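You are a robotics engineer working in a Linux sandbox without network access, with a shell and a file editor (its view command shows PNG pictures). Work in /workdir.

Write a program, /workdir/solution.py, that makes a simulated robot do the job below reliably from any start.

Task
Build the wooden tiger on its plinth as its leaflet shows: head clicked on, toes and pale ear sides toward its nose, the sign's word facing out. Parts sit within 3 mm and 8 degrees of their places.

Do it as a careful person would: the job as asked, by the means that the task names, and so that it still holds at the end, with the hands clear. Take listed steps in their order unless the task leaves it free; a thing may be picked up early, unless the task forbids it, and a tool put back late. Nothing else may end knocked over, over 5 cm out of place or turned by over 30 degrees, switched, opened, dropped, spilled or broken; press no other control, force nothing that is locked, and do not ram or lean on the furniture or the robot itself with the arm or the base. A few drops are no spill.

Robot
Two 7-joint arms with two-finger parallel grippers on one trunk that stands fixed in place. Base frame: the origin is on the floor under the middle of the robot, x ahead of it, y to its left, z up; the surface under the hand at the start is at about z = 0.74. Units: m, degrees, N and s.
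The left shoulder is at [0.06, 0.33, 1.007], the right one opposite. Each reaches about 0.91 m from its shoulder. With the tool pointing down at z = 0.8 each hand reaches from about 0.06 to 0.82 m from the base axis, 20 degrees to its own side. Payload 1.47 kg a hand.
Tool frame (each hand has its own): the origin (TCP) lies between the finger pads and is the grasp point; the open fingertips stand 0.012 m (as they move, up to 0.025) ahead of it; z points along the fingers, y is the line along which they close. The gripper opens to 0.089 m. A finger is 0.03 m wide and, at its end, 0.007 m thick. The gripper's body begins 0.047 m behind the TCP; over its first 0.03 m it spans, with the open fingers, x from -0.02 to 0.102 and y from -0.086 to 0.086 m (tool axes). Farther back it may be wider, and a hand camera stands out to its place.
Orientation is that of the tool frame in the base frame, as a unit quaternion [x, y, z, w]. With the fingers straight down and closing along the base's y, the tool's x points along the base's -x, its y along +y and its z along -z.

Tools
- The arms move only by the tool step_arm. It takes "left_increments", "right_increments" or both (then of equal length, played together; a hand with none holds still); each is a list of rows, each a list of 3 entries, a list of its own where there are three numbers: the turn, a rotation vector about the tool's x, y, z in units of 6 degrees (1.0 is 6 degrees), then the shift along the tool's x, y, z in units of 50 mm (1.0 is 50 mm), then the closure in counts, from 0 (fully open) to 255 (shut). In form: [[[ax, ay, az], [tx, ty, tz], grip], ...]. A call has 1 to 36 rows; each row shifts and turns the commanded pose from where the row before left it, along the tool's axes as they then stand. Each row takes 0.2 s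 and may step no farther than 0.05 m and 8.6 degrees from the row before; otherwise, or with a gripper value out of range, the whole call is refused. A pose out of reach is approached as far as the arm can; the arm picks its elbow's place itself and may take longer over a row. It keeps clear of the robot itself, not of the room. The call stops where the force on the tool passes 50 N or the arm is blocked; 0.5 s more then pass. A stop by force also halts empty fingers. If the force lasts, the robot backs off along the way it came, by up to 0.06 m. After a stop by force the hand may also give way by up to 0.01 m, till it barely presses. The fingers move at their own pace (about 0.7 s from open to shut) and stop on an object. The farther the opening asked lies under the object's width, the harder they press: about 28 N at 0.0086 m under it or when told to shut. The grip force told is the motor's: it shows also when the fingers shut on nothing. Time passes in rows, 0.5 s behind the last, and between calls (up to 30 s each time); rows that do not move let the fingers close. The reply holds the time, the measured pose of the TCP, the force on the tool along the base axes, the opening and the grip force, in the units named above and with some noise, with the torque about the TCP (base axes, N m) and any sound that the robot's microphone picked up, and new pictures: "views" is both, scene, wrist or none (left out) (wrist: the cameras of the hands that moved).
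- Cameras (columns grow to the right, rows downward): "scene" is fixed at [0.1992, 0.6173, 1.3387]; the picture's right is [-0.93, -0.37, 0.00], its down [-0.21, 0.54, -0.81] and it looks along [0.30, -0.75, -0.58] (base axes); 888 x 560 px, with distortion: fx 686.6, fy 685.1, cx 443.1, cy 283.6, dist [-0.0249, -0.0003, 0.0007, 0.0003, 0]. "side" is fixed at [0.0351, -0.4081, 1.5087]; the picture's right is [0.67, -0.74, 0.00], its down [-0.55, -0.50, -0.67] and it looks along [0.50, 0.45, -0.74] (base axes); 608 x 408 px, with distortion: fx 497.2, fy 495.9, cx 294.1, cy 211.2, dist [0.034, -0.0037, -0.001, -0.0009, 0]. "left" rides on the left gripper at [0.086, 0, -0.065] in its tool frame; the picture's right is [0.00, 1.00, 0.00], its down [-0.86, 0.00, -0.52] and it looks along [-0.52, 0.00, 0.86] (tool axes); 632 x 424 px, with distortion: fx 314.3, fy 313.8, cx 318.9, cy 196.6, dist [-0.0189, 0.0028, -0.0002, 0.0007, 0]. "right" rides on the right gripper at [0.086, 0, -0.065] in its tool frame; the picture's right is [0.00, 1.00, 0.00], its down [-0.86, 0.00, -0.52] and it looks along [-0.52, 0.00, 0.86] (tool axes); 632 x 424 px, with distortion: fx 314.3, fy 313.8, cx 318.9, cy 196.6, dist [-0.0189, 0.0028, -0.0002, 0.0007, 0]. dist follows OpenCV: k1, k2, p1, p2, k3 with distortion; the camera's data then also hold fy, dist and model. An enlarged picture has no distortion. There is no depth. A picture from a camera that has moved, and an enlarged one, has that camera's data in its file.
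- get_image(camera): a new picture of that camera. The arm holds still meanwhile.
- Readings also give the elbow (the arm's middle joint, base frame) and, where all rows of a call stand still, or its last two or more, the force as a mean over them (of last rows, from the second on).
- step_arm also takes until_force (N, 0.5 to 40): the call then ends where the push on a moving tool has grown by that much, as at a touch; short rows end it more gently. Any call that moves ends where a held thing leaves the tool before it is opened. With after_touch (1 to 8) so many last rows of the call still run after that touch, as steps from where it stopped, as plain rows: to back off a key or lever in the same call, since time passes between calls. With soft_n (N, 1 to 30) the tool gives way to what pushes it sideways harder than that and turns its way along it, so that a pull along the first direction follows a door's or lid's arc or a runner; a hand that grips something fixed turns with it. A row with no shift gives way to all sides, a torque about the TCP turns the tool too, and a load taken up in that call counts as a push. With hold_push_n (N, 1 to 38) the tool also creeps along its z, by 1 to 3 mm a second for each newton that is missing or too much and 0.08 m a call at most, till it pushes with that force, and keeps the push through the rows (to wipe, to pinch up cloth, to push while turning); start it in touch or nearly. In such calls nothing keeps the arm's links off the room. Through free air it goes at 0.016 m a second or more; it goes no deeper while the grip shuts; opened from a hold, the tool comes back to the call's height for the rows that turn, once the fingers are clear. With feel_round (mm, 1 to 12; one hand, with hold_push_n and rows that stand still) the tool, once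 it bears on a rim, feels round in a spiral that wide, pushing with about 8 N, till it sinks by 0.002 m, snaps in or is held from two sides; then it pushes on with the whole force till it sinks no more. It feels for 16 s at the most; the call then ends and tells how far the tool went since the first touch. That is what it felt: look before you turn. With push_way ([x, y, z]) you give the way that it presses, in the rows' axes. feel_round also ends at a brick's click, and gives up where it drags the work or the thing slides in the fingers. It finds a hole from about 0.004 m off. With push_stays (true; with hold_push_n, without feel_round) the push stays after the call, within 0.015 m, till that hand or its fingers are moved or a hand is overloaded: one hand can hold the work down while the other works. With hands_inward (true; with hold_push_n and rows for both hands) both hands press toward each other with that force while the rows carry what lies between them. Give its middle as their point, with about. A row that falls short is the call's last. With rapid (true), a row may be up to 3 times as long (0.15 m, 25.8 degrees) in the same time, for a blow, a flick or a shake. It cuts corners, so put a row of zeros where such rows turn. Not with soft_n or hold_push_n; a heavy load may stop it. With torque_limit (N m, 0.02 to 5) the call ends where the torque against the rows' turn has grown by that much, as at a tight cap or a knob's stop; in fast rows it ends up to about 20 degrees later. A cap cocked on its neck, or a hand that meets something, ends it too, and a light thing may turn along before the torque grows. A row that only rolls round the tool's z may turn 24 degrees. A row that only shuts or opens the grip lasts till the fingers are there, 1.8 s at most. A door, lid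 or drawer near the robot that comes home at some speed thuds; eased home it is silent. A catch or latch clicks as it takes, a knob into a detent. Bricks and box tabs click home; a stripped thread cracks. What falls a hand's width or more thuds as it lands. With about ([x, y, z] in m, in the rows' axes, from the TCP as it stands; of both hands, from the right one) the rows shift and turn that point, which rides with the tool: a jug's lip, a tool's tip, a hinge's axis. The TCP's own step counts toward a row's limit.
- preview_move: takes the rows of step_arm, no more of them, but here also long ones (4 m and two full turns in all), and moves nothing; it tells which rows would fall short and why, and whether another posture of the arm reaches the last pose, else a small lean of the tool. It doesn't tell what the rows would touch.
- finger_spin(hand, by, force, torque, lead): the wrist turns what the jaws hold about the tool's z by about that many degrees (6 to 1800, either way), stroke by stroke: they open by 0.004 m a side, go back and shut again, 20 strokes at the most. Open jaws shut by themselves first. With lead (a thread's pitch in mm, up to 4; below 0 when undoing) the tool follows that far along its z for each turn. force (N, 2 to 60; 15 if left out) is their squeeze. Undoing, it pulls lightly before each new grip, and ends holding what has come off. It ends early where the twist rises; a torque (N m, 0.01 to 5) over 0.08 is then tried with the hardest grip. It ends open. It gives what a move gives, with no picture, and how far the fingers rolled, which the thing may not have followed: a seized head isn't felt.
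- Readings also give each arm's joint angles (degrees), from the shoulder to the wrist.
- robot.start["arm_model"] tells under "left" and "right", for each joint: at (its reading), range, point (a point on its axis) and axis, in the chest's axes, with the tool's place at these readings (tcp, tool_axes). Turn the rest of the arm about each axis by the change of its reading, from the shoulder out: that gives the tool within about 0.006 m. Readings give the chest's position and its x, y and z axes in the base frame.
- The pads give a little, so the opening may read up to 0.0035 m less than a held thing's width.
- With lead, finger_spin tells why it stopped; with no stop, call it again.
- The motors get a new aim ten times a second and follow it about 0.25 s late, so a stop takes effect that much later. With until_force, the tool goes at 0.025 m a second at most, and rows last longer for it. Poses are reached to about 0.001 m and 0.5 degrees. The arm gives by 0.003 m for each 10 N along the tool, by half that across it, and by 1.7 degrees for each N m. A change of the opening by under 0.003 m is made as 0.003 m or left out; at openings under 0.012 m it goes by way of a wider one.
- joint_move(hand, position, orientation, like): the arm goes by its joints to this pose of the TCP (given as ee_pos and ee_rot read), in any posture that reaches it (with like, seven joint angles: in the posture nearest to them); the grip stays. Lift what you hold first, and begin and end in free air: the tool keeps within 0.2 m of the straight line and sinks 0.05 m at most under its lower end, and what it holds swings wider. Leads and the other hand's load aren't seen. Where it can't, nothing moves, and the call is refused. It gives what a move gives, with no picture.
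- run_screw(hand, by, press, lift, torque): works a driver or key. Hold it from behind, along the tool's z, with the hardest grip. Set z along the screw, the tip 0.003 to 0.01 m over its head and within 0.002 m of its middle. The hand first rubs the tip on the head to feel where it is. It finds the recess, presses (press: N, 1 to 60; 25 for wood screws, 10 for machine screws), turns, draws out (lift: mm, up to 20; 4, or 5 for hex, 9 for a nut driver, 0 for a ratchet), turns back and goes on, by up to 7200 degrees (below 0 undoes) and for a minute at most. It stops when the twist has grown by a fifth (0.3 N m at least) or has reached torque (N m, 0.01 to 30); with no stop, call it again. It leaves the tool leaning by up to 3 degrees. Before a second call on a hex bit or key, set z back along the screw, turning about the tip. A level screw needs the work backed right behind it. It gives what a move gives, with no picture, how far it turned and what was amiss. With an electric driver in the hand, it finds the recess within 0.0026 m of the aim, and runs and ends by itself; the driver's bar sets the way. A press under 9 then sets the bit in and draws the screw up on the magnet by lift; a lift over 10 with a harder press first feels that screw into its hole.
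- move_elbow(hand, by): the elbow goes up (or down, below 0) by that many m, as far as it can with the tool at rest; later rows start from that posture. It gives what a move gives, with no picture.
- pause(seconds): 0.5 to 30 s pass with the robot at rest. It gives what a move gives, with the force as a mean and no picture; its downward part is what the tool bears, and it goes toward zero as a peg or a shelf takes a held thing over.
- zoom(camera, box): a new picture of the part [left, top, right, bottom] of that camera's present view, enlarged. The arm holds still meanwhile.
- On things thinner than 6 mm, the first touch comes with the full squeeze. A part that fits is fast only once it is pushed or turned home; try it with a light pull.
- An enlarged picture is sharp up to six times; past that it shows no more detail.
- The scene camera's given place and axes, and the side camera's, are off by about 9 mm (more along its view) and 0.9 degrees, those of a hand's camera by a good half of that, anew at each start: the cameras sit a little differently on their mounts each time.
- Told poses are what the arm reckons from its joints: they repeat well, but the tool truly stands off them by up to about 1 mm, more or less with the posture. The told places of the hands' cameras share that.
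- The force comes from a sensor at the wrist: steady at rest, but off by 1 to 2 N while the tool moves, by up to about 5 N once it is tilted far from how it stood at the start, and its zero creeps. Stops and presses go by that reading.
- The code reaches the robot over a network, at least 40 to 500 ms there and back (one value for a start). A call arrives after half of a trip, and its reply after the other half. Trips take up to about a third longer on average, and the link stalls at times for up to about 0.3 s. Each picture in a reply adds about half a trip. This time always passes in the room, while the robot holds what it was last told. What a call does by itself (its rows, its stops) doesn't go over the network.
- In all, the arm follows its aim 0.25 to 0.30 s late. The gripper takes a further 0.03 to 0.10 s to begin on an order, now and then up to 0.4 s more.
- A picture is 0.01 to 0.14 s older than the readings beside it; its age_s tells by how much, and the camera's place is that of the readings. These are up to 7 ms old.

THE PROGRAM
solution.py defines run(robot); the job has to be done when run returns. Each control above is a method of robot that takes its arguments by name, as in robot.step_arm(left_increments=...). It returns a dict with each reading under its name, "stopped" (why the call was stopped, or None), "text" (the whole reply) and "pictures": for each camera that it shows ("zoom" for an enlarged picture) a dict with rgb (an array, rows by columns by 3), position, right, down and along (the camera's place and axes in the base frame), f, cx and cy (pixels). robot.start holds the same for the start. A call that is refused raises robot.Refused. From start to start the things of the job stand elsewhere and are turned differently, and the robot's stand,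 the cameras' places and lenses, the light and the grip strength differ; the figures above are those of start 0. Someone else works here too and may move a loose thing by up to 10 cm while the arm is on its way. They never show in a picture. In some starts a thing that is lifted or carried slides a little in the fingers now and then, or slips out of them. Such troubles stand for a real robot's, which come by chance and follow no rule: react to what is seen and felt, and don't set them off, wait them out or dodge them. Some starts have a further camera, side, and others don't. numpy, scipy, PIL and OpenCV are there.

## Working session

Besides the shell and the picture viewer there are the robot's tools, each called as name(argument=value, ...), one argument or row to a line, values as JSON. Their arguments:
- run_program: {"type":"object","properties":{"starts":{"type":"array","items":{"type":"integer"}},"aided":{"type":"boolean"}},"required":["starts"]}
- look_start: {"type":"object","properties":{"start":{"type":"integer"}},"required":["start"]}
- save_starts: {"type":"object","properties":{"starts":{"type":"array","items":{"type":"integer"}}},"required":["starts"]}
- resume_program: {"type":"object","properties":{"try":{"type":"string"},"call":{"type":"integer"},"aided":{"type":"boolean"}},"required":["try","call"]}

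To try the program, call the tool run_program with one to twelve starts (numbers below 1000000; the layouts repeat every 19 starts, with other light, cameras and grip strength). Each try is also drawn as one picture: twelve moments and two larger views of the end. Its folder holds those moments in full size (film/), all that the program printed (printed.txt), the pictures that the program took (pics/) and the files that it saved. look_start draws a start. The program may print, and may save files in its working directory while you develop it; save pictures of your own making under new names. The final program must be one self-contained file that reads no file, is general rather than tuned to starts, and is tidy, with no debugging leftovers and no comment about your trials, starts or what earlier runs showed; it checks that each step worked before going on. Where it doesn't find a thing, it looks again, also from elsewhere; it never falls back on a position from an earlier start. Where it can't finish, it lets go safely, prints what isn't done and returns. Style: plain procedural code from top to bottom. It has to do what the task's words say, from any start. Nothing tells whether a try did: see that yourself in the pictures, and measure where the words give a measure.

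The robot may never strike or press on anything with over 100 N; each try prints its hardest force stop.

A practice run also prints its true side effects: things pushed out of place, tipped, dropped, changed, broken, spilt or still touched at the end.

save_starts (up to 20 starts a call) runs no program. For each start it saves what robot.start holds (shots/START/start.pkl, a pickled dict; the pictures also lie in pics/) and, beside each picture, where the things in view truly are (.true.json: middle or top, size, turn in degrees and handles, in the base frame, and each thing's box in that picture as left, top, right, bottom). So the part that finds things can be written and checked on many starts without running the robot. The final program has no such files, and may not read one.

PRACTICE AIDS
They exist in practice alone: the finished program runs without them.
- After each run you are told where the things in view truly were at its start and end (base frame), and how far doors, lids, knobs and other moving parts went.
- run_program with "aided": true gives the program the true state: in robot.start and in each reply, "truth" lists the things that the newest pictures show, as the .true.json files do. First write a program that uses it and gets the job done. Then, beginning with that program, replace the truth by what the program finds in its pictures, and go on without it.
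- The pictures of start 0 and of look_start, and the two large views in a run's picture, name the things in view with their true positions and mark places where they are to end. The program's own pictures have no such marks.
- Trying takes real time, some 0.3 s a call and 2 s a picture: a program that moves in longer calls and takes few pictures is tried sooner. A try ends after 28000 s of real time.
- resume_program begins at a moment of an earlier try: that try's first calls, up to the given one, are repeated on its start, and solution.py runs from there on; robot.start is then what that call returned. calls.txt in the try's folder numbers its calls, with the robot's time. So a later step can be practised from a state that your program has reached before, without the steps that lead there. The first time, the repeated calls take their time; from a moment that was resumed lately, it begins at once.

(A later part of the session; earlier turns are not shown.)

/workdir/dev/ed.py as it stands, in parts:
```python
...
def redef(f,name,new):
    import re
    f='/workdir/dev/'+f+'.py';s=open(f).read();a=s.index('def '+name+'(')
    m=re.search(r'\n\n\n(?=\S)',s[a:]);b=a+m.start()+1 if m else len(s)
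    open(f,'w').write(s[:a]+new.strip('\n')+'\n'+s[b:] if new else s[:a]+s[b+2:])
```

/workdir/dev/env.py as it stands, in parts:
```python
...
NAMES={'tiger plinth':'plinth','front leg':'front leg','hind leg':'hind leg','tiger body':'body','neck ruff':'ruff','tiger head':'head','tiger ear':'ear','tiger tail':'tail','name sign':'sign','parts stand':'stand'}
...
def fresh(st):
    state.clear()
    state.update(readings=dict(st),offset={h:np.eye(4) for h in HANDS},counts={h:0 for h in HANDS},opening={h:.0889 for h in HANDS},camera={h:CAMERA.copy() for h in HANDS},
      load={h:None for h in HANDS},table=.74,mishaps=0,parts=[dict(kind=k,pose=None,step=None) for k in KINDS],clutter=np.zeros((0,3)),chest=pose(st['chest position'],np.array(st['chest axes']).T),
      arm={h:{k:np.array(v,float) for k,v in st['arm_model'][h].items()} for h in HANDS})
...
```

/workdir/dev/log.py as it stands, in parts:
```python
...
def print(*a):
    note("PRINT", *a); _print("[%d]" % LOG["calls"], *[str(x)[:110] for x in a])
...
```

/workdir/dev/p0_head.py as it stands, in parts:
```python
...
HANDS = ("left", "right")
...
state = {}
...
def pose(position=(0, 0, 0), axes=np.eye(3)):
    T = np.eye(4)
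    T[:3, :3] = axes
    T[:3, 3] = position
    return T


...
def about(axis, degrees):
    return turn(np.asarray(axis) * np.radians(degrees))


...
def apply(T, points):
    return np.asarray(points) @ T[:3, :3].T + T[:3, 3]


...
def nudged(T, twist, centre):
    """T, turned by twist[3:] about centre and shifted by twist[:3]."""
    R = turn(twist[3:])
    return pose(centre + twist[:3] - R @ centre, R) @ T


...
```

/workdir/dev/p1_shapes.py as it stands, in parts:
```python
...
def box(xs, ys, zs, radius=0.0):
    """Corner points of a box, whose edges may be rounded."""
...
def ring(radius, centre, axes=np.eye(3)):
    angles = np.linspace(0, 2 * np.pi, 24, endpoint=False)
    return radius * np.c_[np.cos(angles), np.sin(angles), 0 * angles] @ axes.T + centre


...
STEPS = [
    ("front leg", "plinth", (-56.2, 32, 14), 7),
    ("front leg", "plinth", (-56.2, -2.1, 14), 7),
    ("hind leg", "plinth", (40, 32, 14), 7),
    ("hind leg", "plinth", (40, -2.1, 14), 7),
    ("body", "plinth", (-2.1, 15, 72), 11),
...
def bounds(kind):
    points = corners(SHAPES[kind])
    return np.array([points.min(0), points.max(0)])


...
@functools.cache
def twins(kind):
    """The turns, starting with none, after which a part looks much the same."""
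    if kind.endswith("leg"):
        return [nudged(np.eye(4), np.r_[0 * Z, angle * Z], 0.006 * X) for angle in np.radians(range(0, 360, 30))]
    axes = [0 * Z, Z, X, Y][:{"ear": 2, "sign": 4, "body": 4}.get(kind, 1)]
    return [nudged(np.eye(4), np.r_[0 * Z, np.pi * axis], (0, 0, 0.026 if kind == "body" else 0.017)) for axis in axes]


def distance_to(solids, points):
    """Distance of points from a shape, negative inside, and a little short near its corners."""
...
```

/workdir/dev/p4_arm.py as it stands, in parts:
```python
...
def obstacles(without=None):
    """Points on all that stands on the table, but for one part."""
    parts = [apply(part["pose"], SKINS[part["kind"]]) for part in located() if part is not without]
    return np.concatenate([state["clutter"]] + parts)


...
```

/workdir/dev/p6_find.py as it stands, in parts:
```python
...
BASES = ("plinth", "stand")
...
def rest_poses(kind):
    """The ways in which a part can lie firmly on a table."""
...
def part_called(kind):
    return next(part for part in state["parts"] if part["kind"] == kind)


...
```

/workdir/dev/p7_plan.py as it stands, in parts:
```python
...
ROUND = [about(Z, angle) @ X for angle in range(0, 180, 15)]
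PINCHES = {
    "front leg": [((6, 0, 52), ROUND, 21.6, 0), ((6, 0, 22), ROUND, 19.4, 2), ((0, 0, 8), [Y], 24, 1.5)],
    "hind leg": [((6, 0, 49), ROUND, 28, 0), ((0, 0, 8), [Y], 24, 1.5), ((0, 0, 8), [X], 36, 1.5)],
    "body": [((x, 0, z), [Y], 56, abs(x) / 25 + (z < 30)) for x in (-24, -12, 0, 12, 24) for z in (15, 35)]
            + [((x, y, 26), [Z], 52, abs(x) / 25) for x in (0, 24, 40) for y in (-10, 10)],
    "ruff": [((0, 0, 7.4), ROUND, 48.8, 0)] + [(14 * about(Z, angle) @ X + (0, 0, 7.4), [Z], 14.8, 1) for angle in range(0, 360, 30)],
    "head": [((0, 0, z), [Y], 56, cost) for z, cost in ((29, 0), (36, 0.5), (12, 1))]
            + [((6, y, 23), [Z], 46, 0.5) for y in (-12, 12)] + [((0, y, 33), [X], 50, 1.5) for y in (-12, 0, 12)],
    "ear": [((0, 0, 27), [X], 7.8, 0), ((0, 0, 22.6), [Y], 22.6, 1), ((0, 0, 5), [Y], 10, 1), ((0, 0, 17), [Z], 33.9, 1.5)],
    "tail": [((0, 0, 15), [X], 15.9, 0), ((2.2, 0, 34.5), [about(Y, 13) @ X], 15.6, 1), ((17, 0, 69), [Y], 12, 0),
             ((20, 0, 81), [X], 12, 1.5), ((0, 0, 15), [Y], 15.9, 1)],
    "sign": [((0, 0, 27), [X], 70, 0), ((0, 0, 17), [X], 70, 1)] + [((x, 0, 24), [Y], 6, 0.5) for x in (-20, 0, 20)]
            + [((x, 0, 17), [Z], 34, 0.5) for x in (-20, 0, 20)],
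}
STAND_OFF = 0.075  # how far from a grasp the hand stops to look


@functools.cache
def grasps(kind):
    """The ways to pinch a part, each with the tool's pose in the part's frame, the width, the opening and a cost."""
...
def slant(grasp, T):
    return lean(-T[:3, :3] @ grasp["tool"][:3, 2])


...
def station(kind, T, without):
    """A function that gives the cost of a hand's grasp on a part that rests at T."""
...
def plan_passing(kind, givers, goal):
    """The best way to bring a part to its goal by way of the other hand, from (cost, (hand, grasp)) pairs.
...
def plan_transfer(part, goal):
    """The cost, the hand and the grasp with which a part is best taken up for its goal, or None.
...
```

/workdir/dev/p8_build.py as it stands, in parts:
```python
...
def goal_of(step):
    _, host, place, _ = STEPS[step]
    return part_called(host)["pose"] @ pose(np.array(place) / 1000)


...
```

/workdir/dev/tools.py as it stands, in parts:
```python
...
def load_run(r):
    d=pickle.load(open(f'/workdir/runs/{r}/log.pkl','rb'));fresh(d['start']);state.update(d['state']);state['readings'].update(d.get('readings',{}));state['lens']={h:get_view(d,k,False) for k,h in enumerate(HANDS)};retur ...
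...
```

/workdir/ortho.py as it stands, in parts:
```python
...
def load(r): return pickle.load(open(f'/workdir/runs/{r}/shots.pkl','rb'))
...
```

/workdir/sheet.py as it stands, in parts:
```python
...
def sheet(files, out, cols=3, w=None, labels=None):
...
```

run_program(
  starts=[0,8],
)

```text
start 0: the program ran to its end; ended at 2024 s after 1112 calls; force stops 0; side effects: none; picture: runs/016_start0/film.png
truly, at the start (base frame, m): tiger plinth middle [0.551, 0.07, 0.751], turned -178.0 degrees; front leg middle [0.665, -0.043, 0.774], turned -51.0 degrees; front leg middle [0.397, 0.057, 0.774], turned 2.0 degrees; hind leg middle [0.596, 0.196, 0.774], turned -33.0 degrees; hind leg middle [0.525, 0.191, 0.774], turned -106.0 degrees; tiger body middle [0.413, 0.214, 0.779], turned -14.0 degrees; neck ruff middle [0.578, -0.079, 0.747], turned -157.0 degrees; tiger ear middle [0.599, -0.173, 0.763], turned -75.0 degrees; tiger ear middle [0.612, -0.221, 0.763], turned -75.0 degrees; tiger tail middle [0.42, -0.274, 0.748], turned -44.0 degrees; name sign middle [0.562, -0.24, 0.761], turned -75.0 degrees; tiger head middle [0.442, -0.109, 0.763], turned 151.0 degrees; long rose stem middle [0.606, -0.388, 0.832], turned -90.0 degrees; short rose stem middle [0.545, -0.39, 0.812], turned -90.0 degrees; leaf sprig middle [0.485, -0.39, 0.795], turned -90.0 degrees; parts stand middle [0.589, -0.232, 0.748], turned -75.0 degrees
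truly, at the end (base frame, m): tiger plinth middle [0.552, 0.069, 0.751], turned -178.0 degrees; front leg middle [0.608, 0.073, 0.788], turned -178.0 degrees; front leg middle [0.609, 0.039, 0.788], turned -178.0 degrees; hind leg middle [0.512, 0.036, 0.788], turned -177.0 degrees; hind leg middle [0.511, 0.07, 0.788], turned -178.0 degrees; tiger body middle [0.554, 0.054, 0.851], turned -178.0 degrees; neck ruff middle [0.602, 0.055, 0.871], turned -154.0 degrees; tiger ear middle [0.439, -0.141, 0.744], turned -121.0 degrees; tiger ear middle [0.599, 0.04, 0.931], turned -177.0 degrees; tiger tail middle [0.42, -0.274, 0.748], turned -44.0 degrees; name sign middle [0.562, -0.24, 0.761], turned -75.0 degrees; tiger head middle [0.609, 0.056, 0.902], turned -177.0 degrees; leaf sprig middle [0.425, -0.39, 0.795], turned -90.0 degrees; leaf sprig middle [0.485, -0.45, 0.795], turned -90.0 degrees; leaf sprig middle [0.485, -0.39, 0.795], turned -90.0 degrees; moss block middle [0.385, -0.64, 0.758], turned -90.0 degrees
[126] Taking stock, since the hind leg was dropped.
[210] Taking stock, since the hind leg was dropped.
[482] Taking stock, since the ear was dropped.
[657] Taking stock, since the ear slipped out of the fingers.
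[1111] Not put on: ear, tail, sign.
built 8 calls 1111 cpu 344

start 8: the program ran to its end; ended at 1787 s after 1043 calls; force stops 0; side effects: none; picture: runs/016_start8/film.png
truly, at the start (base frame, m): tiger plinth middle [0.412, 0.13, 0.751], turned -84.0 degrees; front leg middle [0.37, 0.293, 0.774], turned 72.0 degrees; front leg middle [0.34, 0.407, 0.774], turned 169.0 degrees; hind leg middle [0.52, 0.086, 0.774], turned -136.0 degrees; hind leg middle [0.282, 0.102, 0.774], turned 136.0 degrees; tiger body middle [0.457, 0.374, 0.779], turned 1.0 degrees; neck ruff middle [0.326, -0.038, 0.747], turned 171.0 degrees; tiger ear middle [0.537, -0.092, 0.763], turned -102.0 degrees; tiger ear middle [0.527, -0.141, 0.763], turned -102.0 degrees; tiger tail middle [0.23, -0.027, 0.747], turned 129.0 degrees; name sign middle [0.474, -0.134, 0.761], turned -102.0 degrees; tiger head middle [0.304, -0.147, 0.763], turned -178.0 degrees; long rose stem middle [0.505, -0.288, 0.832], turned -90.0 degrees; parts stand middle [0.501, -0.14, 0.748], turned -102.0 degrees; short rose stem middle [0.445, -0.29, 0.812], turned -90.0 degrees; leaf sprig middle [0.385, -0.29, 0.795], turned -90.0 degrees
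truly, at the end (base frame, m): tiger plinth middle [0.412, 0.13, 0.751], turned -84.0 degrees; front leg middle [0.439, 0.189, 0.788], turned -84.0 degrees; front leg middle [0.404, 0.185, 0.788], turned -84.0 degrees; hind leg middle [0.449, 0.092, 0.788], turned -84.0 degrees; hind leg middle [0.414, 0.089, 0.788], turned -84.0 degrees; tiger body middle [0.428, 0.132, 0.851], turned -84.0 degrees; neck ruff middle [0.422, 0.18, 0.871], turned -61.0 degrees; tiger ear middle [0.37, -0.12, 0.744], turned -122.0 degrees; tiger ear middle [0.439, 0.178, 0.931], turned -83.0 degrees; tiger tail middle [0.23, -0.027, 0.747], turned 129.0 degrees; name sign middle [0.474, -0.134, 0.761], turned -102.0 degrees; tiger head middle [0.422, 0.187, 0.902], turned -84.0 degrees; leaf sprig middle [0.385, -0.35, 0.795], turned -90.0 degrees; moss block middle [0.285, -0.54, 0.758], turned -90.0 degrees; leaf sprig middle [0.325, -0.29, 0.795], turned -90.0 degrees; short rose stem middle [0.445, -0.35, 0.812], turned -90.0 degrees
[243] Taking stock, since the ruff was dropped.
[292] Taking stock, since the fingers met something on their way to the ruff.
[410] Taking stock, since the ear was dropped.
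[1043] Not put on: ear, tail, sign.
built 8 calls 1043 cpu 239
```

```bash
cd /workdir; for s in 0 8; do echo == $s; grep -v "^\S* \S*     [lr] " runs/016_start$s/log.txt | awk -F'[][ ]' '$2>='$([ $s = 0 ] && echo 640 || echo 400) | grep -v confirm | cut -c1-170 | awk 'NR<=40 || NR%6==0' | head -60; done
```

```text
== 0
[641 1192s]   in hand [192] (-0.1 0.0 0.1)(0.1 -0.4 -0.0) 0.87
[646 1202s]   measure ear [193] (1.7 0.3 0.2)(1.0 2.3 0.7) 0.93 342 
[646 1202s]   plan ear 17.7 cpu 3
[646 1202s] take right ear (23 0 23) slant 3 cost 2.5
[649 1208s]   measure ear [194] (-0.2 0.2 -0.2)(0.6 0.4 -0.2) 0.93 336 
[652 1213s]   measure ear [194, 195] (0.4 0.0 0.6)(-1.2 0.2 0.1) 0.80 391 
[654 1216s]   gap 22.8 of 22.6
[656 1218s]   in hand [196] (-1.7 -0.0 1.6)(0.1 3.5 -0.1) 0.90
[656 1218s] PASS right
[656 1218s]   passed False
[656 1218s] SET ASIDE right
[657 1221s] STOP joint_move stopped (right hand): the held thing left the tool; the commanded pose is now the measured one None ['(250 500 1150)', '(445 -145 806)']
[657 1221s] PRINT Taking stock, since the ear slipped out of the fingers.
[691 1301s] identify ear [211] 5 (599 -172 762) yaw 106 0.24 153 rival ear 0.08 230 rejected
[692 1301s] identify ear [212] 5 (613 -220 762) yaw 106 0.23 145 rival ear 0.08 221 rejected
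[694 1312s] search (651 77 915) r 70 [213] False ['ear 0.70'] []
[698 1331s] search (444 -150 744) r 35 [214, 215] True ['ear 0.99', 'ear 0.92'] [('ear', '(445 -145 742)', '(1.00 0.09 -0.03)')]
[698 1331s]   plan ear 18.3 cpu 3
[700 1345s] take right ear (23 0 23) slant 5 cost 2.5
[704 1353s]   measure ear [216] (1.0 0.0 -0.4)(0.3 3.8 0.2) 0.96 337 
[707 1357s]   measure ear [216, 217] (-0.1 -0.0 -0.0)(0.7 1.2 -0.1) 0.76 384 x19
[708 1360s]   gap 22.8 of 22.6
[710 1361s]   in hand [218] (-1.5 0.6 1.3)(0.2 4.2 0.5) 0.88
[710 1361s] PASS right
[710 1361s]   passed False
[710 1361s] SET ASIDE right
[712 1365s]   in hand [219] (-0.3 0.0 0.1)(0.1 -1.1 -0.2) 0.86
[717 1374s]   measure ear [220] (2.4 -1.5 0.0)(0.9 2.6 0.2) 0.92 348 
[717 1374s]   plan ear 17.7 cpu 3
[717 1374s] take right ear (23 0 23) slant 3 cost 2.5
[720 1380s]   measure ear [221] (0.3 0.2 0.2)(0.1 0.1 -0.2) 0.93 336 
[723 1385s]   measure ear [221, 222] (0.3 0.1 0.6)(-0.3 0.1 0.0) 0.79 388 
[725 1388s]   gap 22.8 of 22.6
[727 1390s]   in hand [223] (-2.4 0.2 1.5)(0.0 2.7 -0.4) 0.86
[727 1390s] PASS right
[727 1390s]   passed False
[727 1390s] SET ASIDE right
[729 1393s]   in hand [224] (0.3 0.0 -0.1)(-0.1 1.5 -0.0) 0.89
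[734 1402s]   measure ear [225] (1.3 1.4 0.1)(-2.1 1.6 1.0) 0.96 342 
[734 1402s]   plan ear 17.6 cpu 4
[736 1407s]   measure ear [226] (-0.2 -0.1 -0.2)(-0.4 0.2 -0.0) 0.95 338 
[743 1417s] SET ASIDE right
[756 1440s]   measure ear [231, 232] (0.1 0.2 0.1)(-1.0 0.1 0.2) 0.79 386 
[761 1447s]   in hand [234] (-0.0 0.0 0.1)(0.0 0.4 0.0) 0.87
[773 1469s]   gap 22.8 of 22.6
[782 1482s]   measure ear [240] (1.3 0.8 0.1)(-1.9 1.5 0.3) 0.96 344 
[791 1497s]   in hand [243] (-1.4 0.2 0.9)(-0.3 4.5 -0.4) 0.87
[798 1509s]   plan ear 17.6 cpu 4
[808 1525s] PASS right
[815 1538s] take right ear (23 0 23) slant 3 cost 2.5
[825 1554s]   passed False
[835 1573s]   measure ear [256] (-0.1 0.0 0.1)(-0.7 0.5 0.0) 0.97 340 
[841 1581s] SET ASIDE right
[854 1604s]   measure ear [261, 262] (0.9 0.6 1.3)(-2.5 0.5 1.0) 0.83 392 x11
[860 1611s]   in hand [264] (-0.1 -0.0 0.2)(0.4 0.2 0.2) 0.86
[872 1633s]   gap 22.8 of 22.6
[881 1647s]   measure ear [270] (1.7 -0.9 0.0)(1.2 2.2 0.5) 0.92 345 
[891 1663s]   in hand [273] (-2.4 0.0 1.3)(0.1 3.8 0.3) 0.88
[898 1675s]   plan ear 17.6 cpu 3
[907 1690s] PASS right
== 8
[400 722s]   measure ear [114] (0.8 -2.0 0.5)(-1.2 0.2 -0.4) 0.96 208 
[403 727s]   measure ear [114, 115] (-0.7 -0.4 0.7)(-1.2 0.8 1.1) 0.80 225 
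[405 730s]   gap 8.0 of 7.8
[408 735s] DROP ear 0.1 (540 -62 890)
[410 737s] PRINT Taking stock, since the ear was dropped.
[446 807s] identify ear [130] 5 (536 -90 763) yaw 77 0.17 156 rival ear 0.08 240 rejected
[450 817s] search (549 -23 746) r 34 [131, 132] True ['ear 0.89', 'ear 0.90'] [('ear', '(544 -22 743)', '(0.99 0.09 -0.04)')]
[450 817s]   plan ear 18.6 cpu 3
[450 817s]   plan ear 0.4 cpu 0
[452 830s] take right ear (0 0 44) slant 3 cost 0.2
[456 836s]   measure ear [133] (-1.2 -1.8 1.1)(-1.0 0.1 -0.7) 0.98 242 
[459 840s]   measure ear [133, 134] (0.8 -0.3 1.6)(-0.9 -0.1 0.6) 0.94 257 
[461 842s]   gap 8.0 of 7.8
[465 848s]   in hand [135] (0.1 0.0 0.5)(1.2 3.0 1.0) 0.96
[466 848s]   measure head [136] (-1.3 0.8 -0.5)(0.0 0.0 -0.1) 0.98 491 
[470 852s]   in hand [137] (-0.1 -0.0 0.2)(0.1 0.4 0.1) 0.94
[471 852s]   measure head [138, 136] (-0.0 0.0 0.0)(0.0 0.0 -0.0) 0.98 491 
[471 852s] push ear home (439.9 178.0 957.6)
[479 868s]   pushed ear (0.1 -0.4 -1.0)(0.3 0.0 0.2)
[482 872s]   measure ear [139] (1.4 0.6 1.9)(-0.4 -0.0 1.5) 0.97 236 
[482 872s] MOUNTED 7 ear (-0.5 1.4 1.9)(-0.0 -0.4 1.5)
[482 872s]   plan ear 18.6 cpu 2
[482 872s] take right ear (23 8 17) slant 6 cost 3.5
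[485 879s]   measure ear [140] (-0.2 -0.4 0.4)(-4.2 0.8 -1.1) 0.93 455 
[488 884s]   measure ear [140, 141] (0.1 -0.1 0.5)(-7.0 0.6 -0.9) 0.92 515 
[490 888s]   gap 34.0 of 33.9
[492 890s]   in hand [142] (-0.2 0.0 0.3)(-0.3 0.2 -0.2) 0.90
[492 890s] PASS right
[492 890s]   passed False
[492 890s] SET ASIDE right
[496 897s]   in hand [143] (0.0 -0.0 -0.0)(-0.2 -0.1 -0.2) 0.92
[501 906s]   measure ear [144] (0.3 1.1 0.5)(2.1 -1.0 2.1) 0.90 445 
[501 906s]   plan ear 17.7 cpu 2
[501 906s] take right ear (23 0 23) slant 2 cost 2.5
[504 912s]   measure ear [145] (-0.9 0.3 -1.5)(-0.4 1.9 -0.5) 0.92 337 
[507 916s]   measure ear [145, 146] (-0.2 0.1 -0.2)(-0.9 1.0 0.2) 0.93 379 
[508 918s]   gap 22.8 of 22.6
[510 920s]   in hand [147] (-1.8 -0.5 1.4)(-0.1 0.4 -0.1) 0.95
[510 920s] PASS right
[510 920s]   passed False
[512 923s]   in hand [148] (-0.3 -0.0 0.3)(0.2 -0.4 0.0) 0.92
[524 943s]   gap 22.8 of 22.6
[533 958s]   measure ear [154] (3.1 0.2 -0.4)(0.5 2.4 0.5) 0.94 340 
[543 972s]   in hand [157] (-2.2 0.1 1.2)(0.4 2.4 0.5) 0.91
[550 987s]   plan ear 17.5 cpu 2
[559 1000s] PASS right
[566 1015s] take right ear (23 0 23) slant 3 cost 2.5
[575 1028s]   passed False
[584 1045s]   measure ear [170] (0.0 0.6 -1.0)(1.4 0.8 0.1) 0.98 337 
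[591 1053s] SET ASIDE right
[603 1078s]   measure ear [175, 176] (-0.1 -0.1 0.4)(-0.7 0.6 -0.1) 0.79 382 x13
[609 1088s]   in hand [178] (-0.1 -0.0 0.1)(0.2 -0.6 0.3) 0.97
[622 1109s]   gap 22.8 of 22.6
[631 1123s]   measure ear [184] (2.2 1.8 -0.5)(-2.1 1.6 0.2) 0.95 343 
[639 1135s]   in hand [187] (-1.6 0.3 1.0)(0.1 3.5 -0.1) 0.88
[646 1149s]   plan ear 17.6 cpu 2
[655 1161s] PASS right
[662 1175s] take right ear (23 0 23) slant 2 cost 2.5
[671 1188s]   passed False
[681 1206s]   measure ear [200] (0.5 0.2 -1.0)(-0.3 -1.7 -0.0) 0.98 335 
```

```bash
cd /workdir; cat dev/t_plan.py dev/env.py dev/tools.py dev/ed.py; cat dev/v.py; ls dev shots | head -120 | tr '\n' ' '
```

```text
exec(open('/workdir/dev/env.py').read())
res=pickle.load(open('/workdir/keep/surv.pkl','rb'))
for s in [int(a) for a in sys.argv[1:]] or STARTS:
    V,T=survey_data(s);state['camera']=res[s]['camera'];state['table']=res[s]['table']
    state['parts']=[dict(kind=p['kind'],pose=p['pose'],step=None) for p in res[s]['parts']]
    old=pickle.load(open('/tmp/found%d.pkl'%s,'rb'))[0]
    state['parts'].append(dict([p for p in old['parts'] if p['kind']=='tail'][0],step=None))
    p=state['parts'][-1];p['pose']=refit('tail',p['pose'],sorted(V,key=lambda v:shown(v,'tail',p['pose'])/project(v,p['pose'][:3,3])[1])[-3:],.005,p)[0]
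    map_clutter(V);o=[];t0=time.time()
    for i,(kind,*_) in enumerate(STEPS):
        goal=goal_of(i);best=None
        for p in state['parts']:
            if p['kind']==kind and p['step'] is None:
                t=time.time();pl=plan_transfer(p,goal);t=time.time()-t
                if best is None or pl and (best[0] is None or pl[0]<best[0][0]): best=(pl,p,t)
        pl,p,t=best
        o.append('%s:'%kind[:2]+('NONE' if pl is None else '%.1f%s%s%s'%(pl[0],pl[1][0],'','/%d'%slant(pl[2],p['pose']) if slant(pl[2],p['pose'])>6 else ''))+('(%ds)'%t if t>2 else ''))
        p['pose'],p['step']=goal,i
    print(s,'%ds'%(time.time()-t0),' '.join(o),flush=True)
import pickle,sys,os,time
MODS=globals().get('MODS',sorted(f[:-3] for f in os.listdir('/workdir/dev') if f[0]=='p' and f[1].isdigit()))
for f in MODS: exec(compile(open(f'/workdir/dev/{f}.py').read(),f+'.py','exec'))
exec(open('/workdir/dev/tools.py').read())
NAMES={'tiger plinth':'plinth','front leg':'front leg','hind leg':'hind leg','tiger body':'body','neck ruff':'ruff','tiger head':'head','tiger ear':'ear','tiger tail':'tail','name sign':'sign','parts stand':'stand'}
KINDS=('plinth','stand','front leg','front leg','hind leg','hind leg','body','ruff','head','ear','ear','tail','sign')
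def tpose(t):
    k=NAMES[t['name']];R=about(Z,t['yaw']);b=bounds(k).mean(0);c=np.array(t['centre'])
    return pose(np.r_[(c-R@b)[:2],t['foot_top_z'][0]],R)
def fresh(st):
    state.clear()
    state.update(readings=dict(st),offset={h:np.eye(4) for h in HANDS},counts={h:0 for h in HANDS},opening={h:.0889 for h in HANDS},camera={h:CAMERA.copy() for h in HANDS},
      load={h:None for h in HANDS},table=.74,mishaps=0,parts=[dict(kind=k,pose=None,step=None) for k in KINDS],clutter=np.zeros((0,3)),chest=pose(st['chest position'],np.array(st['chest axes']).T),
      arm={h:{k:np.array(v,float) for k,v in st['arm_model'][h].items()} for h in HANDS})
def survey_data(s):
    d=loadshots('006_start%d'%s);fresh(d['start'])
    V=[dict(make_view(x['hand'],x['pic']),tag=x['tag']) for x in d['shots'] if x['tag']=='survey']
    state['lens']={v['hand']:{k:v[k] for k in('hand','f','centre','size')} for v in V}
    T={}
    for t in d['start']['truth']+sum([x['truth'] for x in d['shots']],[]):
        if t['name'] in NAMES: T[(t['name'],tuple(np.round(t['centre'],2)))]=t
    return V,list(T.values())
STARTS=[0,1,2,3,4,5,7,9,10,13,14,17]
import pickle,sys,os,time,glob,copy
sys.path.insert(0,'/workdir')
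from sheet import sheet
import truth as TR
np.set_printoptions(precision=2,suppress=True,linewidth=170)
def rgb_of(view,gam=.7): return (255*(np.clip(view['smooth'],0,255)/255.)**gam).astype('u1').copy()
def overlay(view,items,others=[],gam=.7):
    im=rgb_of(view,gam)
    for solids,T in items:
        pl,ways,off,w=edge_offsets(view,solids,T,others,0.0008)
        px=project(view,pl)[0]
        for p,o,ww in zip(px,off,w):
            c=(0,255,0) if ww>.3 and abs(o)<.0003 else (255,0,255) if ww>.3 else (0,80,255)
            cv2.circle(im,tuple((p*16).astype(int)),14,c,-1,cv2.LINE_AA,4)
    return im
def loadshots(r): return pickle.load(open(f'/workdir/runs/{r}/shots.pkl','rb'))
def desc(T): return np.r_[T[:3,3]*1e3,Rotation.from_matrix(T[:3,:3]).as_euler('ZYX',degrees=True)]
def topmap(extra=None,scale=400):
    im=np.zeros((int(1.0*scale),int(1.3*scale),3),'u1')+30
    def put(P,col):
        for p in P[np.argsort(P[:,2])]:
            cv2.circle(im,(int((.65-p[1])*scale),int((1.05-p[0])*scale)),2,col(p),-1)
    put(state['clutter'],lambda p:tuple(int(c) for c in cv2.applyColorMap(np.uint8([[np.clip((p[2]-.74)/.3*255,0,255)]]),cv2.COLORMAP_JET)[0,0][::-1]))
    for part in state['parts']:
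        if part['pose'] is not None: put(apply(part['pose'],SKINS[part['kind']][::5]),lambda p:(230,230,230))
    return im
def load_run(r):
    d=pickle.load(open(f'/workdir/runs/{r}/log.pkl','rb'));fresh(d['start']);state.update(d['state']);state['readings'].update(d.get('readings',{}));state['lens']={h:get_view(d,k,False) for k,h in enumerate(HANDS)};return d
def get_view(d,n,restore=True):
    x=d['views'][n]
    if restore: state.update(copy.deepcopy(x['state']));state['readings'].update(x.get('readings',{}))
    v=make_view(x['hand'],dict(x['pic'],rgb=cv2.imdecode(x['pic']['rgb'],1)));v['tool']=x['tool'];v['opening']=x['state']['opening'][x['hand']];v['n']=n
    return v
def sub(f,a,b,n=1):
    f='/workdir/dev/'+f+'.py';s=open(f).read(); assert a in s,(f,a); open(f,'w').write(s.replace(a,b) if n==0 else s.replace(a,b,n))
def redef(f,name,new):
    import re
    f='/workdir/dev/'+f+'.py';s=open(f).read();a=s.index('def '+name+'(')
    m=re.search(r'\n\n\n(?=\S)',s[a:]);b=a+m.start()+1 if m else len(s)
    open(f,'w').write(s[:a]+new.strip('\n')+'\n'+s[b:] if new else s[:a]+s[b+2:])
exec(open('/workdir/dev/env.py').read())
ims=[];lab=[]
for a in sys.argv[1:]:
    r,ns=a.split(':');d=load_run(r)
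    for n in map(int,ns.split(',')):
        v=get_view(d,n)
        E=[e for e in d['events'] if e[3][-1]==n]
        L=state['load'][v['hand']]
        if E:
            e=max(E[-2:] if len(E)>8 else E,key=lambda e:e[5][1]);kind,T=e[1],e[5][0]
            wo=[p for p in state['parts'] if p['kind']==kind and p['pose'] is not None and apart(p['pose'],T)[0]<.02]
            ims.append(overlay(v,[(shape_of(kind),T)],hand_in(v)+neighbours(kind,T,wo[0] if wo else None)));lab.append('%s %d %s %.2f'%(r,n,kind,e[5][1]))
        elif L and v['f']>400:
            nx=d['views'][min(n+1,len(d['views'])-1)]['state']['load'][v['hand']] or L
            ims.append(overlay(v,[(SHAPES[L['part']['kind']],v['tool']@nx['held'])],fingers_in(v)));lab.append('%s %d held'%(r,n))
        else: ims.append(rgb_of(v));lab.append('%s %d'%(r,n))
sheet(ims,'/workdir/pics/a.png',3 if len(ims)>4 else 2,520 if len(ims)>4 else 632,lab)
dev: ba.py base0.py cal1.py cal2.py cal3.py cal4.py cal5.py cal6.py drop.py dropdata.py e1.py ed.py env.py ex1.py ex2.py ex3.py ex4.py log.py models_par.py p0_head.py p1_shapes.py p2_hand.py p3_fit.py p4_arm.py p5_look.py p6_find.py p6_search.py p7_plan.py p8_build.py slip.py t1.py t_clutter.py t_find.py t_id.py t_new.py t_plan.py t_s2.py t_s3.py t_s4.py t_search.py t_slot.py t_strange.py tools.py v.py  shots: 0 1 10 11 12 13 14 15 16 17 18 2 3 4 5 6 7 8 9 
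```

```bash
cd /workdir; grep -v "^\S* \S*     [lr] " runs/016_start0/log.txt | awk -F'[][ ]' '$2>=115 && $2<=330' | grep -v confirm | cut -c1-170 | head -75
```

```text
[117 225s]   measure hind leg [38] (0.2 0.1 0.5)(0.2 0.3 -0.1) 0.95 932 
[120 230s]   measure hind leg [38, 39] (-0.1 0.0 0.1)(0.0 0.0 -0.0) 0.96 930 
[121 232s]   gap 27.2 of 28.0
[124 238s] DROP hind leg 0.7 (544 82 835)
[126 241s] PRINT Taking stock, since the hind leg was dropped.
[170 325s] search (493 53 768) r 60 [60, 61] True ['hind leg 0.89', 'hind leg 0.91'] [('hind leg', '(488 56 774)', '(-0.38 0.91 0.14)')]
[170 325s]   plan hind leg 5.6 cpu 2
[170 325s] take right hind leg (1 19 58) slant 37 cost 0.9
[173 350s]   measure hind leg [62] (0.5 0.5 0.7)(0.3 0.0 0.1) 0.96 749 
[176 354s]   measure hind leg [62, 63] (-0.8 0.5 0.6)(-0.2 1.1 -0.0) 0.96 759 x12
[178 359s]   gap 27.6 of 28.0
[180 362s] REFUSED joint_move {'hand': 'right', 'position': [0.5121409028402613, 0.017778209248170966, 0.916589037992624], 'like': [22.357728484906666, 20.156622559255364
[184 368s]   in hand [64] (-1.4 0.0 0.9)(-0.0 0.5 0.1) 0.89
[185 368s]   measure plinth [65] (0.1 0.2 1.0)(0.2 -0.1 0.0) 0.78 1442 
[189 373s]   in hand [66] (0.4 -0.1 -0.3)(-0.1 0.5 -0.2) 0.84
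[190 373s]   measure plinth [67, 65] (-0.1 -0.1 0.1)(0.0 -0.0 -0.1) 0.79 1439 
[190 373s] push hind leg home (512.0 17.0 810.0)
[193 381s]   pushed hind leg (0.2 0.0 0.4)(0.2 0.1 -0.3)
[196 384s]   measure hind leg [68] (0.2 0.2 0.4)(-0.1 0.3 -0.1) 0.92 785 
[196 384s] MOUNTED 2 hind leg (-0.2 -0.2 0.4)(0.1 -0.3 -0.1)
[196 384s]   plan hind leg 0.0 cpu 0
[198 389s] take left hind leg (6 0 61) slant 0 cost 0.0
[201 392s]   measure hind leg [69] (-0.4 -0.7 0.8)(-0.1 -0.3 0.4) 0.96 1134 
[204 397s]   measure hind leg [69, 70] (0.4 -0.1 1.2)(0.0 0.2 -0.2) 0.98 1071 
[206 400s]   gap 27.6 of 28.0
[208 404s] DROP hind leg 0.7 (519 106 860)
[210 406s] PRINT Taking stock, since the hind leg was dropped.
[256 501s] search (471 88 768) r 61 [91, 92] True ['hind leg 0.89', 'hind leg 0.93'] [('hind leg', '(472 88 779)', '(-1.00 0.01 0.04)')]
[256 501s]   plan hind leg 6.5 cpu 8
[256 501s] take left hind leg (-20 0 9) slant 0 cost 1.9
[259 535s]   measure hind leg [93] (0.3 0.1 0.7)(0.4 -0.3 0.2) 0.98 753 
[262 540s]   measure hind leg [93, 94] (-0.2 0.0 -0.3)(-0.1 0.2 0.0) 0.97 823 
[263 542s]   gap 23.9 of 24.0
[265 544s]   in hand [95] (-0.1 0.0 0.3)(-0.3 0.2 0.2) 0.93
[265 544s] PASS left
[269 551s]   in hand [96] (-0.1 -0.0 0.0)(-0.1 0.0 0.0) 0.96
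[269 551s] take right hind leg (6 -0 61) slant 44 cost 0.0
[272 556s]   measure hind leg [97] (0.7 1.5 -1.6)(-0.6 -0.3 -0.1) 0.96 1035 
[275 560s]   measure hind leg [97, 98] (0.5 -1.0 1.0)(0.1 0.3 -0.1) 0.90 955 
[276 563s]   gap 27.6 of 28.0
[278 566s]   passed True
[282 574s]   in hand [99] (-1.2 0.0 1.4)(0.1 0.2 -0.2) 0.83
[283 574s]   measure plinth [100] (0.1 -0.6 0.1)(-0.1 -0.0 0.1) 0.77 2078 x19
[287 583s]   in hand [101] (-0.2 -0.0 0.2)(0.1 0.3 -0.7) 0.84
[288 583s]   measure plinth [102, 100] (-0.3 -0.0 0.4)(-0.1 0.1 0.0) 0.75 2076 x19
[288 583s] push hind leg home (505.0 69.9 813.6)
[306 616s]   pushed hind leg (0.3 -0.1 0.9)(0.1 -0.3 -0.1)
[309 619s]   measure hind leg [103] (-0.5 -0.6 0.8)(0.2 0.2 -0.6) 0.89 960 
[309 619s] MOUNTED 3 hind leg (0.5 0.6 0.8)(-0.2 -0.2 -0.6)
[309 619s]   plan body 0.4 cpu 0
[311 625s] take left body (-0 0 44) slant 0 cost 0.0
[314 629s]   measure body [104] (-0.9 0.3 0.0)(-0.1 0.0 -0.0) 0.91 1016 
[317 633s]   measure body [104, 105] (0.2 0.1 0.6)(-0.0 -0.3 0.0) 0.82 1276 
[319 637s]   gap 56.0 of 56.0
[323 644s]   in hand [106] (-0.8 -0.1 0.4)(-0.1 -0.4 0.1) 0.85
[324 644s]   measure plinth [107] (-0.9 -0.4 0.5)(0.4 0.2 0.0) 0.85 1567 
[328 650s]   in hand [108] (0.0 0.0 0.0)(-0.1 0.0 -0.1) 0.87
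[329 650s]   measure plinth [109, 107] (-0.1 -0.5 0.5)(-0.0 -0.0 0.0) 0.88 1572 
[329 650s] push body home (553.2 54.9 854.7)
```

```bash
cd /workdir; cat > dev/t_rest.py <<'EOF'
exec(open('/workdir/dev/env.py').read())
run_=sys.argv[1];kinds=sys.argv[2].split(',')
d=load_run(run_);base=copy.deepcopy(state['parts']);state['load']=dict.fromkeys(HANDS);rng=np.random.default_rng(1)
pl=part_called('plinth')
for step,(kind,*_) in enumerate(STEPS):
    if kind.split()[0] not in kinds or step in (1,3,8): continue
    state['parts']=[dict(p,step=None) for p in base if p['kind'] in BASES]
    for i in range(step):
        state['parts'].append(dict(kind=STEPS[i][0],pose=goal_of(i),step=i))
    goal=goal_of(step)
    spots=state['bare'];room=cKDTree(obstacles()[:,:2]).query(spots[:,:2])[0];spots=spots[(room>.09)&(np.linalg.norm(spots[:,:2]-(.45,0),axis=1)<.3)]
    for rest in rest_poses(kind):
        o=[]
        for k in range(int(sys.argv[3])):
            part=dict(kind=kind,pose=pose(rng.choice(spots),about(Z,rng.uniform(0,360)))@rest,step=None);state['parts'].append(part)
            t=time.time();p=plan_transfer(part,goal);t=time.time()-t
            state['parts'].pop()
            if p is None: o.append('NONE');continue
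            c,h,g=p
            direct=slant(g,goal)<52 and station(kind,goal,None)(h,g)<np.inf
            how='D' if direct else 'P' if plan_passing(kind,[(0,(h,g))],goal) else 'ONLY-MOVED'
            o.append('%s%.1f[p%d s%d %ds]'%(how,c,g['pinch'],slant(g,part['pose']),t))
        print(kind,np.round(rest[2,:3],2),' '.join(o),flush=True)
EOF
export OMP_NUM_THREADS=1 OPENBLAS_NUM_THREADS=1; (python dev/t_rest.py 016_start0 front,hind,ear,sign 2 > /tmp/a.txt 2>&1 &  python dev/t_rest.py 016_start0 body,ruff,head,tail 2 > /tmp/b.txt 2>&1; wait); cat /tmp/a.txt /tmp/b.txt
```

```text
front leg [-0.   -1.   -0.02] ONLY-MOVED14.4[p0 s0 6s] ONLY-MOVED14.4[p0 s0 2s]
front leg [ 0.    1.   -0.02] ONLY-MOVED14.4[p0 s0 4s] ONLY-MOVED14.4[p0 s0 2s]
front leg [-1.    0.   -0.02] P5.9[p2 s0 4s] P5.9[p2 s0 5s]
front leg [-0.79 -0.61 -0.11] ONLY-MOVED14.4[p0 s0 2s] ONLY-MOVED14.5[p0 s0 2s]
front leg [-0.79  0.61 -0.11] ONLY-MOVED14.4[p0 s0 5s] ONLY-MOVED14.4[p0 s0 2s]
front leg [ 0.96  0.   -0.29] P5.8[p2 s0 4s] P5.9[p2 s0 3s]
front leg [0. 0. 1.] D0.0[p0 s0 0s] D0.1[p0 s0 0s]
hind leg [-0.   -1.    0.04] P6.1[p2 s0 3s] P6.2[p2 s0 2s]
hind leg [0.   1.   0.04] P6.2[p2 s0 7s] P6.2[p2 s0 4s]
hind leg [-1.    0.    0.04] P5.9[p1 s0 7s] P5.9[p1 s0 3s]
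hind leg [-0.87 -0.5  -0.05] ONLY-MOVED14.2[p0 s0 2s] ONLY-MOVED14.2[p0 s0 2s]
hind leg [-0.87  0.5  -0.05] ONLY-MOVED14.2[p0 s0 2s] ONLY-MOVED14.2[p0 s0 2s]
hind leg [ 0.97  0.   -0.26] P5.8[p1 s0 3s] P5.8[p1 s0 2s]
hind leg [0. 0. 1.] D0.0[p0 s0 0s] D0.0[p0 s0 0s]
ear [-1.  0. -0.] ONLY-MOVED17.4[p1 s0 4s] ONLY-MOVED17.4[p1 s0 4s]
ear [1. 0. 0.] ONLY-MOVED17.4[p1 s0 4s] ONLY-MOVED17.4[p1 s0 4s]
ear [-0.   -0.95  0.3 ] D5.1[p0 s27 0s] D6.0[p0 s27 0s]
ear [0.   0.95 0.3 ] ONLY-MOVED14.3[p0 s0 5s] D5.1[p0 s27 0s]
ear [0. 0. 1.] D0.3[p0 s0 0s] D0.2[p0 s0 0s]
sign [-0. -1.  0.] P12.3[p6 s0 9s] P12.8[p6 s0 8s]
sign [0. 1. 0.] P10.4[p6 s0 8s] P10.2[p6 s0 7s]
sign [-0.  0. -1.] ONLY-MOVED14.9[p4 s0 11s] ONLY-MOVED14.9[p2 s0 11s]
sign [0. 0. 1.] D3.1[p0 s15 2s] D3.1[p0 s14 2s]
sign [-1.  0.  0.] ONLY-MOVED14.5[p2 s0 23s] ONLY-MOVED14.5[p5 s0 23s]
sign [1. 0. 0.] ONLY-MOVED14.5[p7 s0 10s] ONLY-MOVED14.5[p4 s0 24s]
body [0. 0. 1.] D0.4[p5 s0 0s] D0.4[p5 s0 0s]
body [0. 1. 0.] P7.8[p15 s15 21s] P7.8[p15 s15 12s]
body [-0. -1.  0.] P7.8[p14 s15 12s] P7.8[p14 s14 15s]
body [-0.25  0.   -0.97] P8.4[p1 s14 25s] P8.1[p3 s14 23s]
body [1. 0. 0.] P6.6[p14 s0 20s] P6.9[p14 s0 13s]
body [-1.  0.  0.] P7.7[p1 s0 16s] P7.8[p1 s0 10s]
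body [ 0.89  0.   -0.46] P8.3[p8 s17 16s] P8.3[p8 s17 12s]
ruff [-0.  0. -1.] ONLY-MOVED14.9[p0 s0 3s] ONLY-MOVED14.9[p0 s0 2s]
ruff [0. 0. 1.] D1.2[p0 s0 0s] D1.2[p0 s0 0s]
ruff [ 0.99 -0.13  0.01] P6.3[p1 s0 19s] P6.2[p1 s0 5s]
ruff [-0.13  0.99  0.01] P6.1[p0 s0 4s] P6.1[p0 s0 4s]
ruff [-0.13 -0.99  0.01] P6.2[p0 s0 4s] P6.3[p0 s0 8s]
ruff [-0.79 -0.61  0.01] P6.8[p7 s0 7s] P6.8[p7 s0 6s]
ruff [-0.61  0.79  0.01] P8.1[p4 s0 5s] P8.0[p4 s0 4s]
ruff [-0.99 -0.13  0.01] P6.2[p7 s0 5s] P6.2[p7 s0 6s]
ruff [0.38 0.92 0.01] P6.5[p4 s0 4s] P6.5[p4 s0 3s]
ruff [-0.92  0.38  0.01] P6.3[p7 s0 4s] P6.3[p7 s0 5s]
ruff [0.79 0.61 0.01] P7.3[p1 s0 11s] P7.1[p1 s0 21s]
ruff [ 0.38 -0.92  0.01] P6.5[p10 s0 6s] P6.6[p10 s0 6s]
ruff [ 0.79 -0.61  0.01] P7.1[p1 s0 5s] P7.1[p1 s0 24s]
head [0. 0. 1.] D0.3[p0 s0 0s] D0.0[p0 s0 0s]
head [ 0.  0. -1.] P9.0[p0 s0 11s] P8.9[p0 s0 11s]
head [-1.  0.  0.] P7.5[p0 s0 9s] P7.1[p0 s0 8s]
head [-0. -1.  0.] P7.2[p3 s0 8s] P7.3[p3 s0 9s]
head [0. 1. 0.] P6.9[p4 s0 5s] P7.5[p4 s0 8s]
head [ 0.79  0.   -0.62] P6.9[p0 s0 8s] P6.5[p0 s0 4s]
tail [ 0.2   0.98 -0.09] P5.2[p0 s0 1s] P5.2[p0 s0 1s]
tail [ 0.2  -0.98 -0.09] P5.3[p0 s0 1s] P5.1[p0 s0 1s]
tail [-0.58  0.79  0.18] NONE NONE
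tail [-0.58 -0.79  0.18] NONE NONE
tail [-0.95  0.07  0.32] P6.0[p4 s0 2s] P5.9[p4 s0 2s]
```

```bash
cd /workdir/dev; PYTHONPATH=. python - <<'EOF'
from ed import *
s=open('p7_plan.py').read()
a=s.index('PINCHES = {');b=s.index('STAND_OFF =')
new='''PINCHES = {
    "front leg": [((6, 0, 52), ROUND, 21.6, 0), ((6, 0, 60), ROUND, 21.6, 1), ((6, 0, 30), ROUND, 20.2, 1.5),
                  ((0, 0, 8), [Y], 24, 1.5), ((0, 0, 8), [X], 36, 1.5)],
    "hind leg": [((6, 0, 49), ROUND, 28, 0), ((6, 0, 60), ROUND, 28, 1), ((6, 0, 30), ROUND, 27.8, 2),
                 ((0, 0, 8), [Y], 24, 1.5), ((0, 0, 8), [X], 36, 1.5)],
    "body": [((x, 0, z), [Y], 56, abs(x) / 25 + (z < 30)) for x in (-24, -12, 0, 12, 24) for z in (15, 35)]
            + [((x, y, 26), [Z], 52, abs(x) / 25) for x in (0, 24, 40) for y in (-10, 10)],
    "ruff": [((0, 0, 7.4), ROUND, 48.8, 0)]
            + [(centre, [Z], 14.8, 1) for centre in ring(14, (0, 0, 7.4))[::2]],
    "head": [((0, 0, z), [Y], 56, cost) for z, cost in ((29, 0), (36, 0.5), (12, 1))]
            + [((6, y, 23), [Z], 46, 0.5) for y in (-12, 12)] + [((0, y, 33), [X], 50, 1.5) for y in (-12, 0, 12)],
    "ear": [((0, 0, 27), [X], 7.8, 0), ((0, 0, 22.6), [Y], 22.6, 1), ((0, 0, 1.5), [Y], 10, 1),
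            ((0, 0, 1.5), [X], 6, 1), ((0, 0, 17), [Z], 33.9, 1.5)],
    "tail": [((0, 0, 15), [X], 15.9, 0), ((2.2, 0, 34.5), [about(Y, 13) @ X], 15.6, 1), ((17, 0, 69), [Y], 12, 0),
             ((20, 0, 81), ROUND[::2], 12, 1.5), ((0, 0, 15), ROUND[1:], 15.9, 1)],
    "sign": [((0, 0, 27), [X], 70, 0), ((0, 0, 17), [X], 70, 1)] + [((x, 0, 24), [Y], 6, 0.5) for x in (-20, 0, 20)]
            + [((x, 0, 17), [Z], 34, 0.5) for x in (-32, -20, 0, 20, 32)],
}
'''
open('p7_plan.py','w').write(s[:a]+new+s[b:])
redef('p1_shapes','twins','''
def twins(kind):
    """The turns, starting with none, after which a part looks much the same."""
    if kind.endswith("leg"):
        return [nudged(np.eye(4), np.r_[0 * Z, angle * Z], 0.006 * X) for angle in np.radians(range(0, 360, 30))]
    axes = {"ear": [Z], "ruff": [X], "sign": [Z, X, Y], "body": [Z, X, Y]}.get(kind, [])
    centre = 0.026 * Z if kind == "body" else bounds(kind).mean(0) * Z
    return [nudged(np.eye(4), np.r_[0 * Z, np.pi * axis], centre) for axis in [0 * Z] + axes]
''')
EOF
cd /workdir; export OMP_NUM_THREADS=1 OPENBLAS_NUM_THREADS=1; (python dev/t_rest.py 016_start0 front,hind,ear 2 > /tmp/a.txt 2>&1 &  python dev/t_rest.py 016_start0 sign,tail 2 > /tmp/b.txt 2>&1; wait); cat /tmp/a.txt /tmp/b.txt
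```

```text
front leg [-0.   -1.   -0.02] P6.2[p4 s0 10s] P6.1[p4 s0 4s]
front leg [ 0.    1.   -0.02] P6.2[p4 s0 9s] P6.2[p4 s0 5s]
front leg [-1.    0.   -0.02] P5.9[p3 s0 5s] P5.9[p3 s0 7s]
front leg [-0.79 -0.61 -0.11] ONLY-MOVED14.4[p0 s0 5s] ONLY-MOVED14.5[p0 s0 5s]
front leg [-0.79  0.61 -0.11] ONLY-MOVED14.4[p0 s0 11s] ONLY-MOVED14.4[p0 s0 5s]
front leg [ 0.96  0.   -0.29] P5.8[p3 s0 4s] P5.9[p3 s0 4s]
front leg [0. 0. 1.] D0.0[p0 s0 0s] D0.1[p0 s0 0s]
hind leg [-0.   -1.    0.04] P6.1[p4 s0 6s] P6.2[p4 s0 5s]
hind leg [0.   1.   0.04] P6.2[p4 s0 11s] P6.2[p4 s0 11s]
hind leg [-1.    0.    0.04] P5.9[p3 s0 13s] P5.9[p3 s0 5s]
hind leg [-0.87 -0.5  -0.05] ONLY-MOVED14.2[p0 s0 6s] ONLY-MOVED14.2[p0 s0 6s]
hind leg [-0.87  0.5  -0.05] ONLY-MOVED14.2[p0 s0 6s] P11.9[p2 s15 7s]
hind leg [ 0.97  0.   -0.26] P5.8[p3 s0 5s] P5.8[p3 s0 4s]
hind leg [0. 0. 1.] D0.0[p0 s0 0s] D0.0[p0 s0 0s]
ear [-1.  0. -0.] P8.8[p2 s0 3s] P8.5[p2 s0 3s]
ear [1. 0. 0.] P8.7[p2 s0 3s] P8.4[p2 s0 3s]
ear [-0.   -0.95  0.3 ] D5.1[p0 s27 0s] D6.0[p0 s27 0s]
ear [0.   0.95 0.3 ] P8.8[p3 s0 5s] D5.1[p0 s27 0s]
ear [0. 0. 1.] D0.3[p0 s0 0s] D0.2[p0 s0 0s]
tail [ 0.2   0.98 -0.09] P5.2[p0 s0 6s] P5.1[p0 s0 3s]
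tail [ 0.2  -0.98 -0.09] P5.2[p0 s0 5s] P5.2[p0 s0 3s]
tail [-0.58  0.79  0.18] P6.0[p4 s0 4s] P6.0[p4 s0 5s]
tail [-0.58 -0.79  0.18] P6.0[p4 s0 4s] P5.9[p4 s0 4s]
tail [-0.95  0.07  0.32] P6.0[p4 s0 10s] P5.9[p4 s0 6s]
sign [-0. -1.  0.] P12.1[p7 s0 10s] P12.2[p7 s0 9s]
sign [0. 1. 0.] P11.1[p7 s0 9s] P10.6[p7 s0 7s]
sign [-0.  0. -1.] ONLY-MOVED14.9[p4 s0 9s] ONLY-MOVED14.9[p2 s0 9s]
sign [0. 0. 1.] D3.1[p0 s14 2s] D3.0[p0 s15 2s]
sign [-1.  0.  0.] ONLY-MOVED14.5[p2 s0 25s] ONLY-MOVED14.5[p6 s0 12s]
sign [1. 0. 0.] ONLY-MOVED14.5[p4 s0 12s] ONLY-MOVED14.5[p4 s0 11s]
```

```bash
cd /workdir; export OMP_NUM_THREADS=1; cat > /tmp/lay.py <<'EOF'
exec(open('/workdir/dev/env.py').read())
import json
ims=[];lab=[]
for s in range(19):
    st=pickle.load(open(f'/workdir/shots/{s}/start.pkl','rb'));fresh(st)
    T={}
    for f in glob.glob(f'/workdir/shots/{s}/**/*.true.json',recursive=True):
        j=json.load(open(f)); j=j if isinstance(j,list) else j.get('things',j.get('truth'))
        for t in j:
            if t['name'] in NAMES: T[(t['name'],tuple(np.round(t['centre'],2)))]=t
    im=np.zeros((330,400,3),'u1')+40
    for t in T.values():
        k=NAMES[t['name']]
        c=np.array(t['centre']); sz=np.array(t['size'])[:2]
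        P=apply(pose(c,about(Z,t['yaw'])),box((-sz[0]/2,sz[0]/2),(-sz[1]/2,sz[1]/2),[0]))
        px=np.c_[(.45-P[:,1])*500,(.80-P[:,0])*500].astype(np.int32)
        cv2.polylines(im,[cv2.convexHull(px)],True,(255,80,80) if k=='tail' else (80,255,80) if k=='plinth' else (220,220,220),1)
    ims.append(im);lab.append('%d n=%d'%(s,len(T)))
sheet(ims,'/workdir/pics/a.png',5,320,lab)
EOF
python /tmp/lay.py
```

```text
(no output)
```

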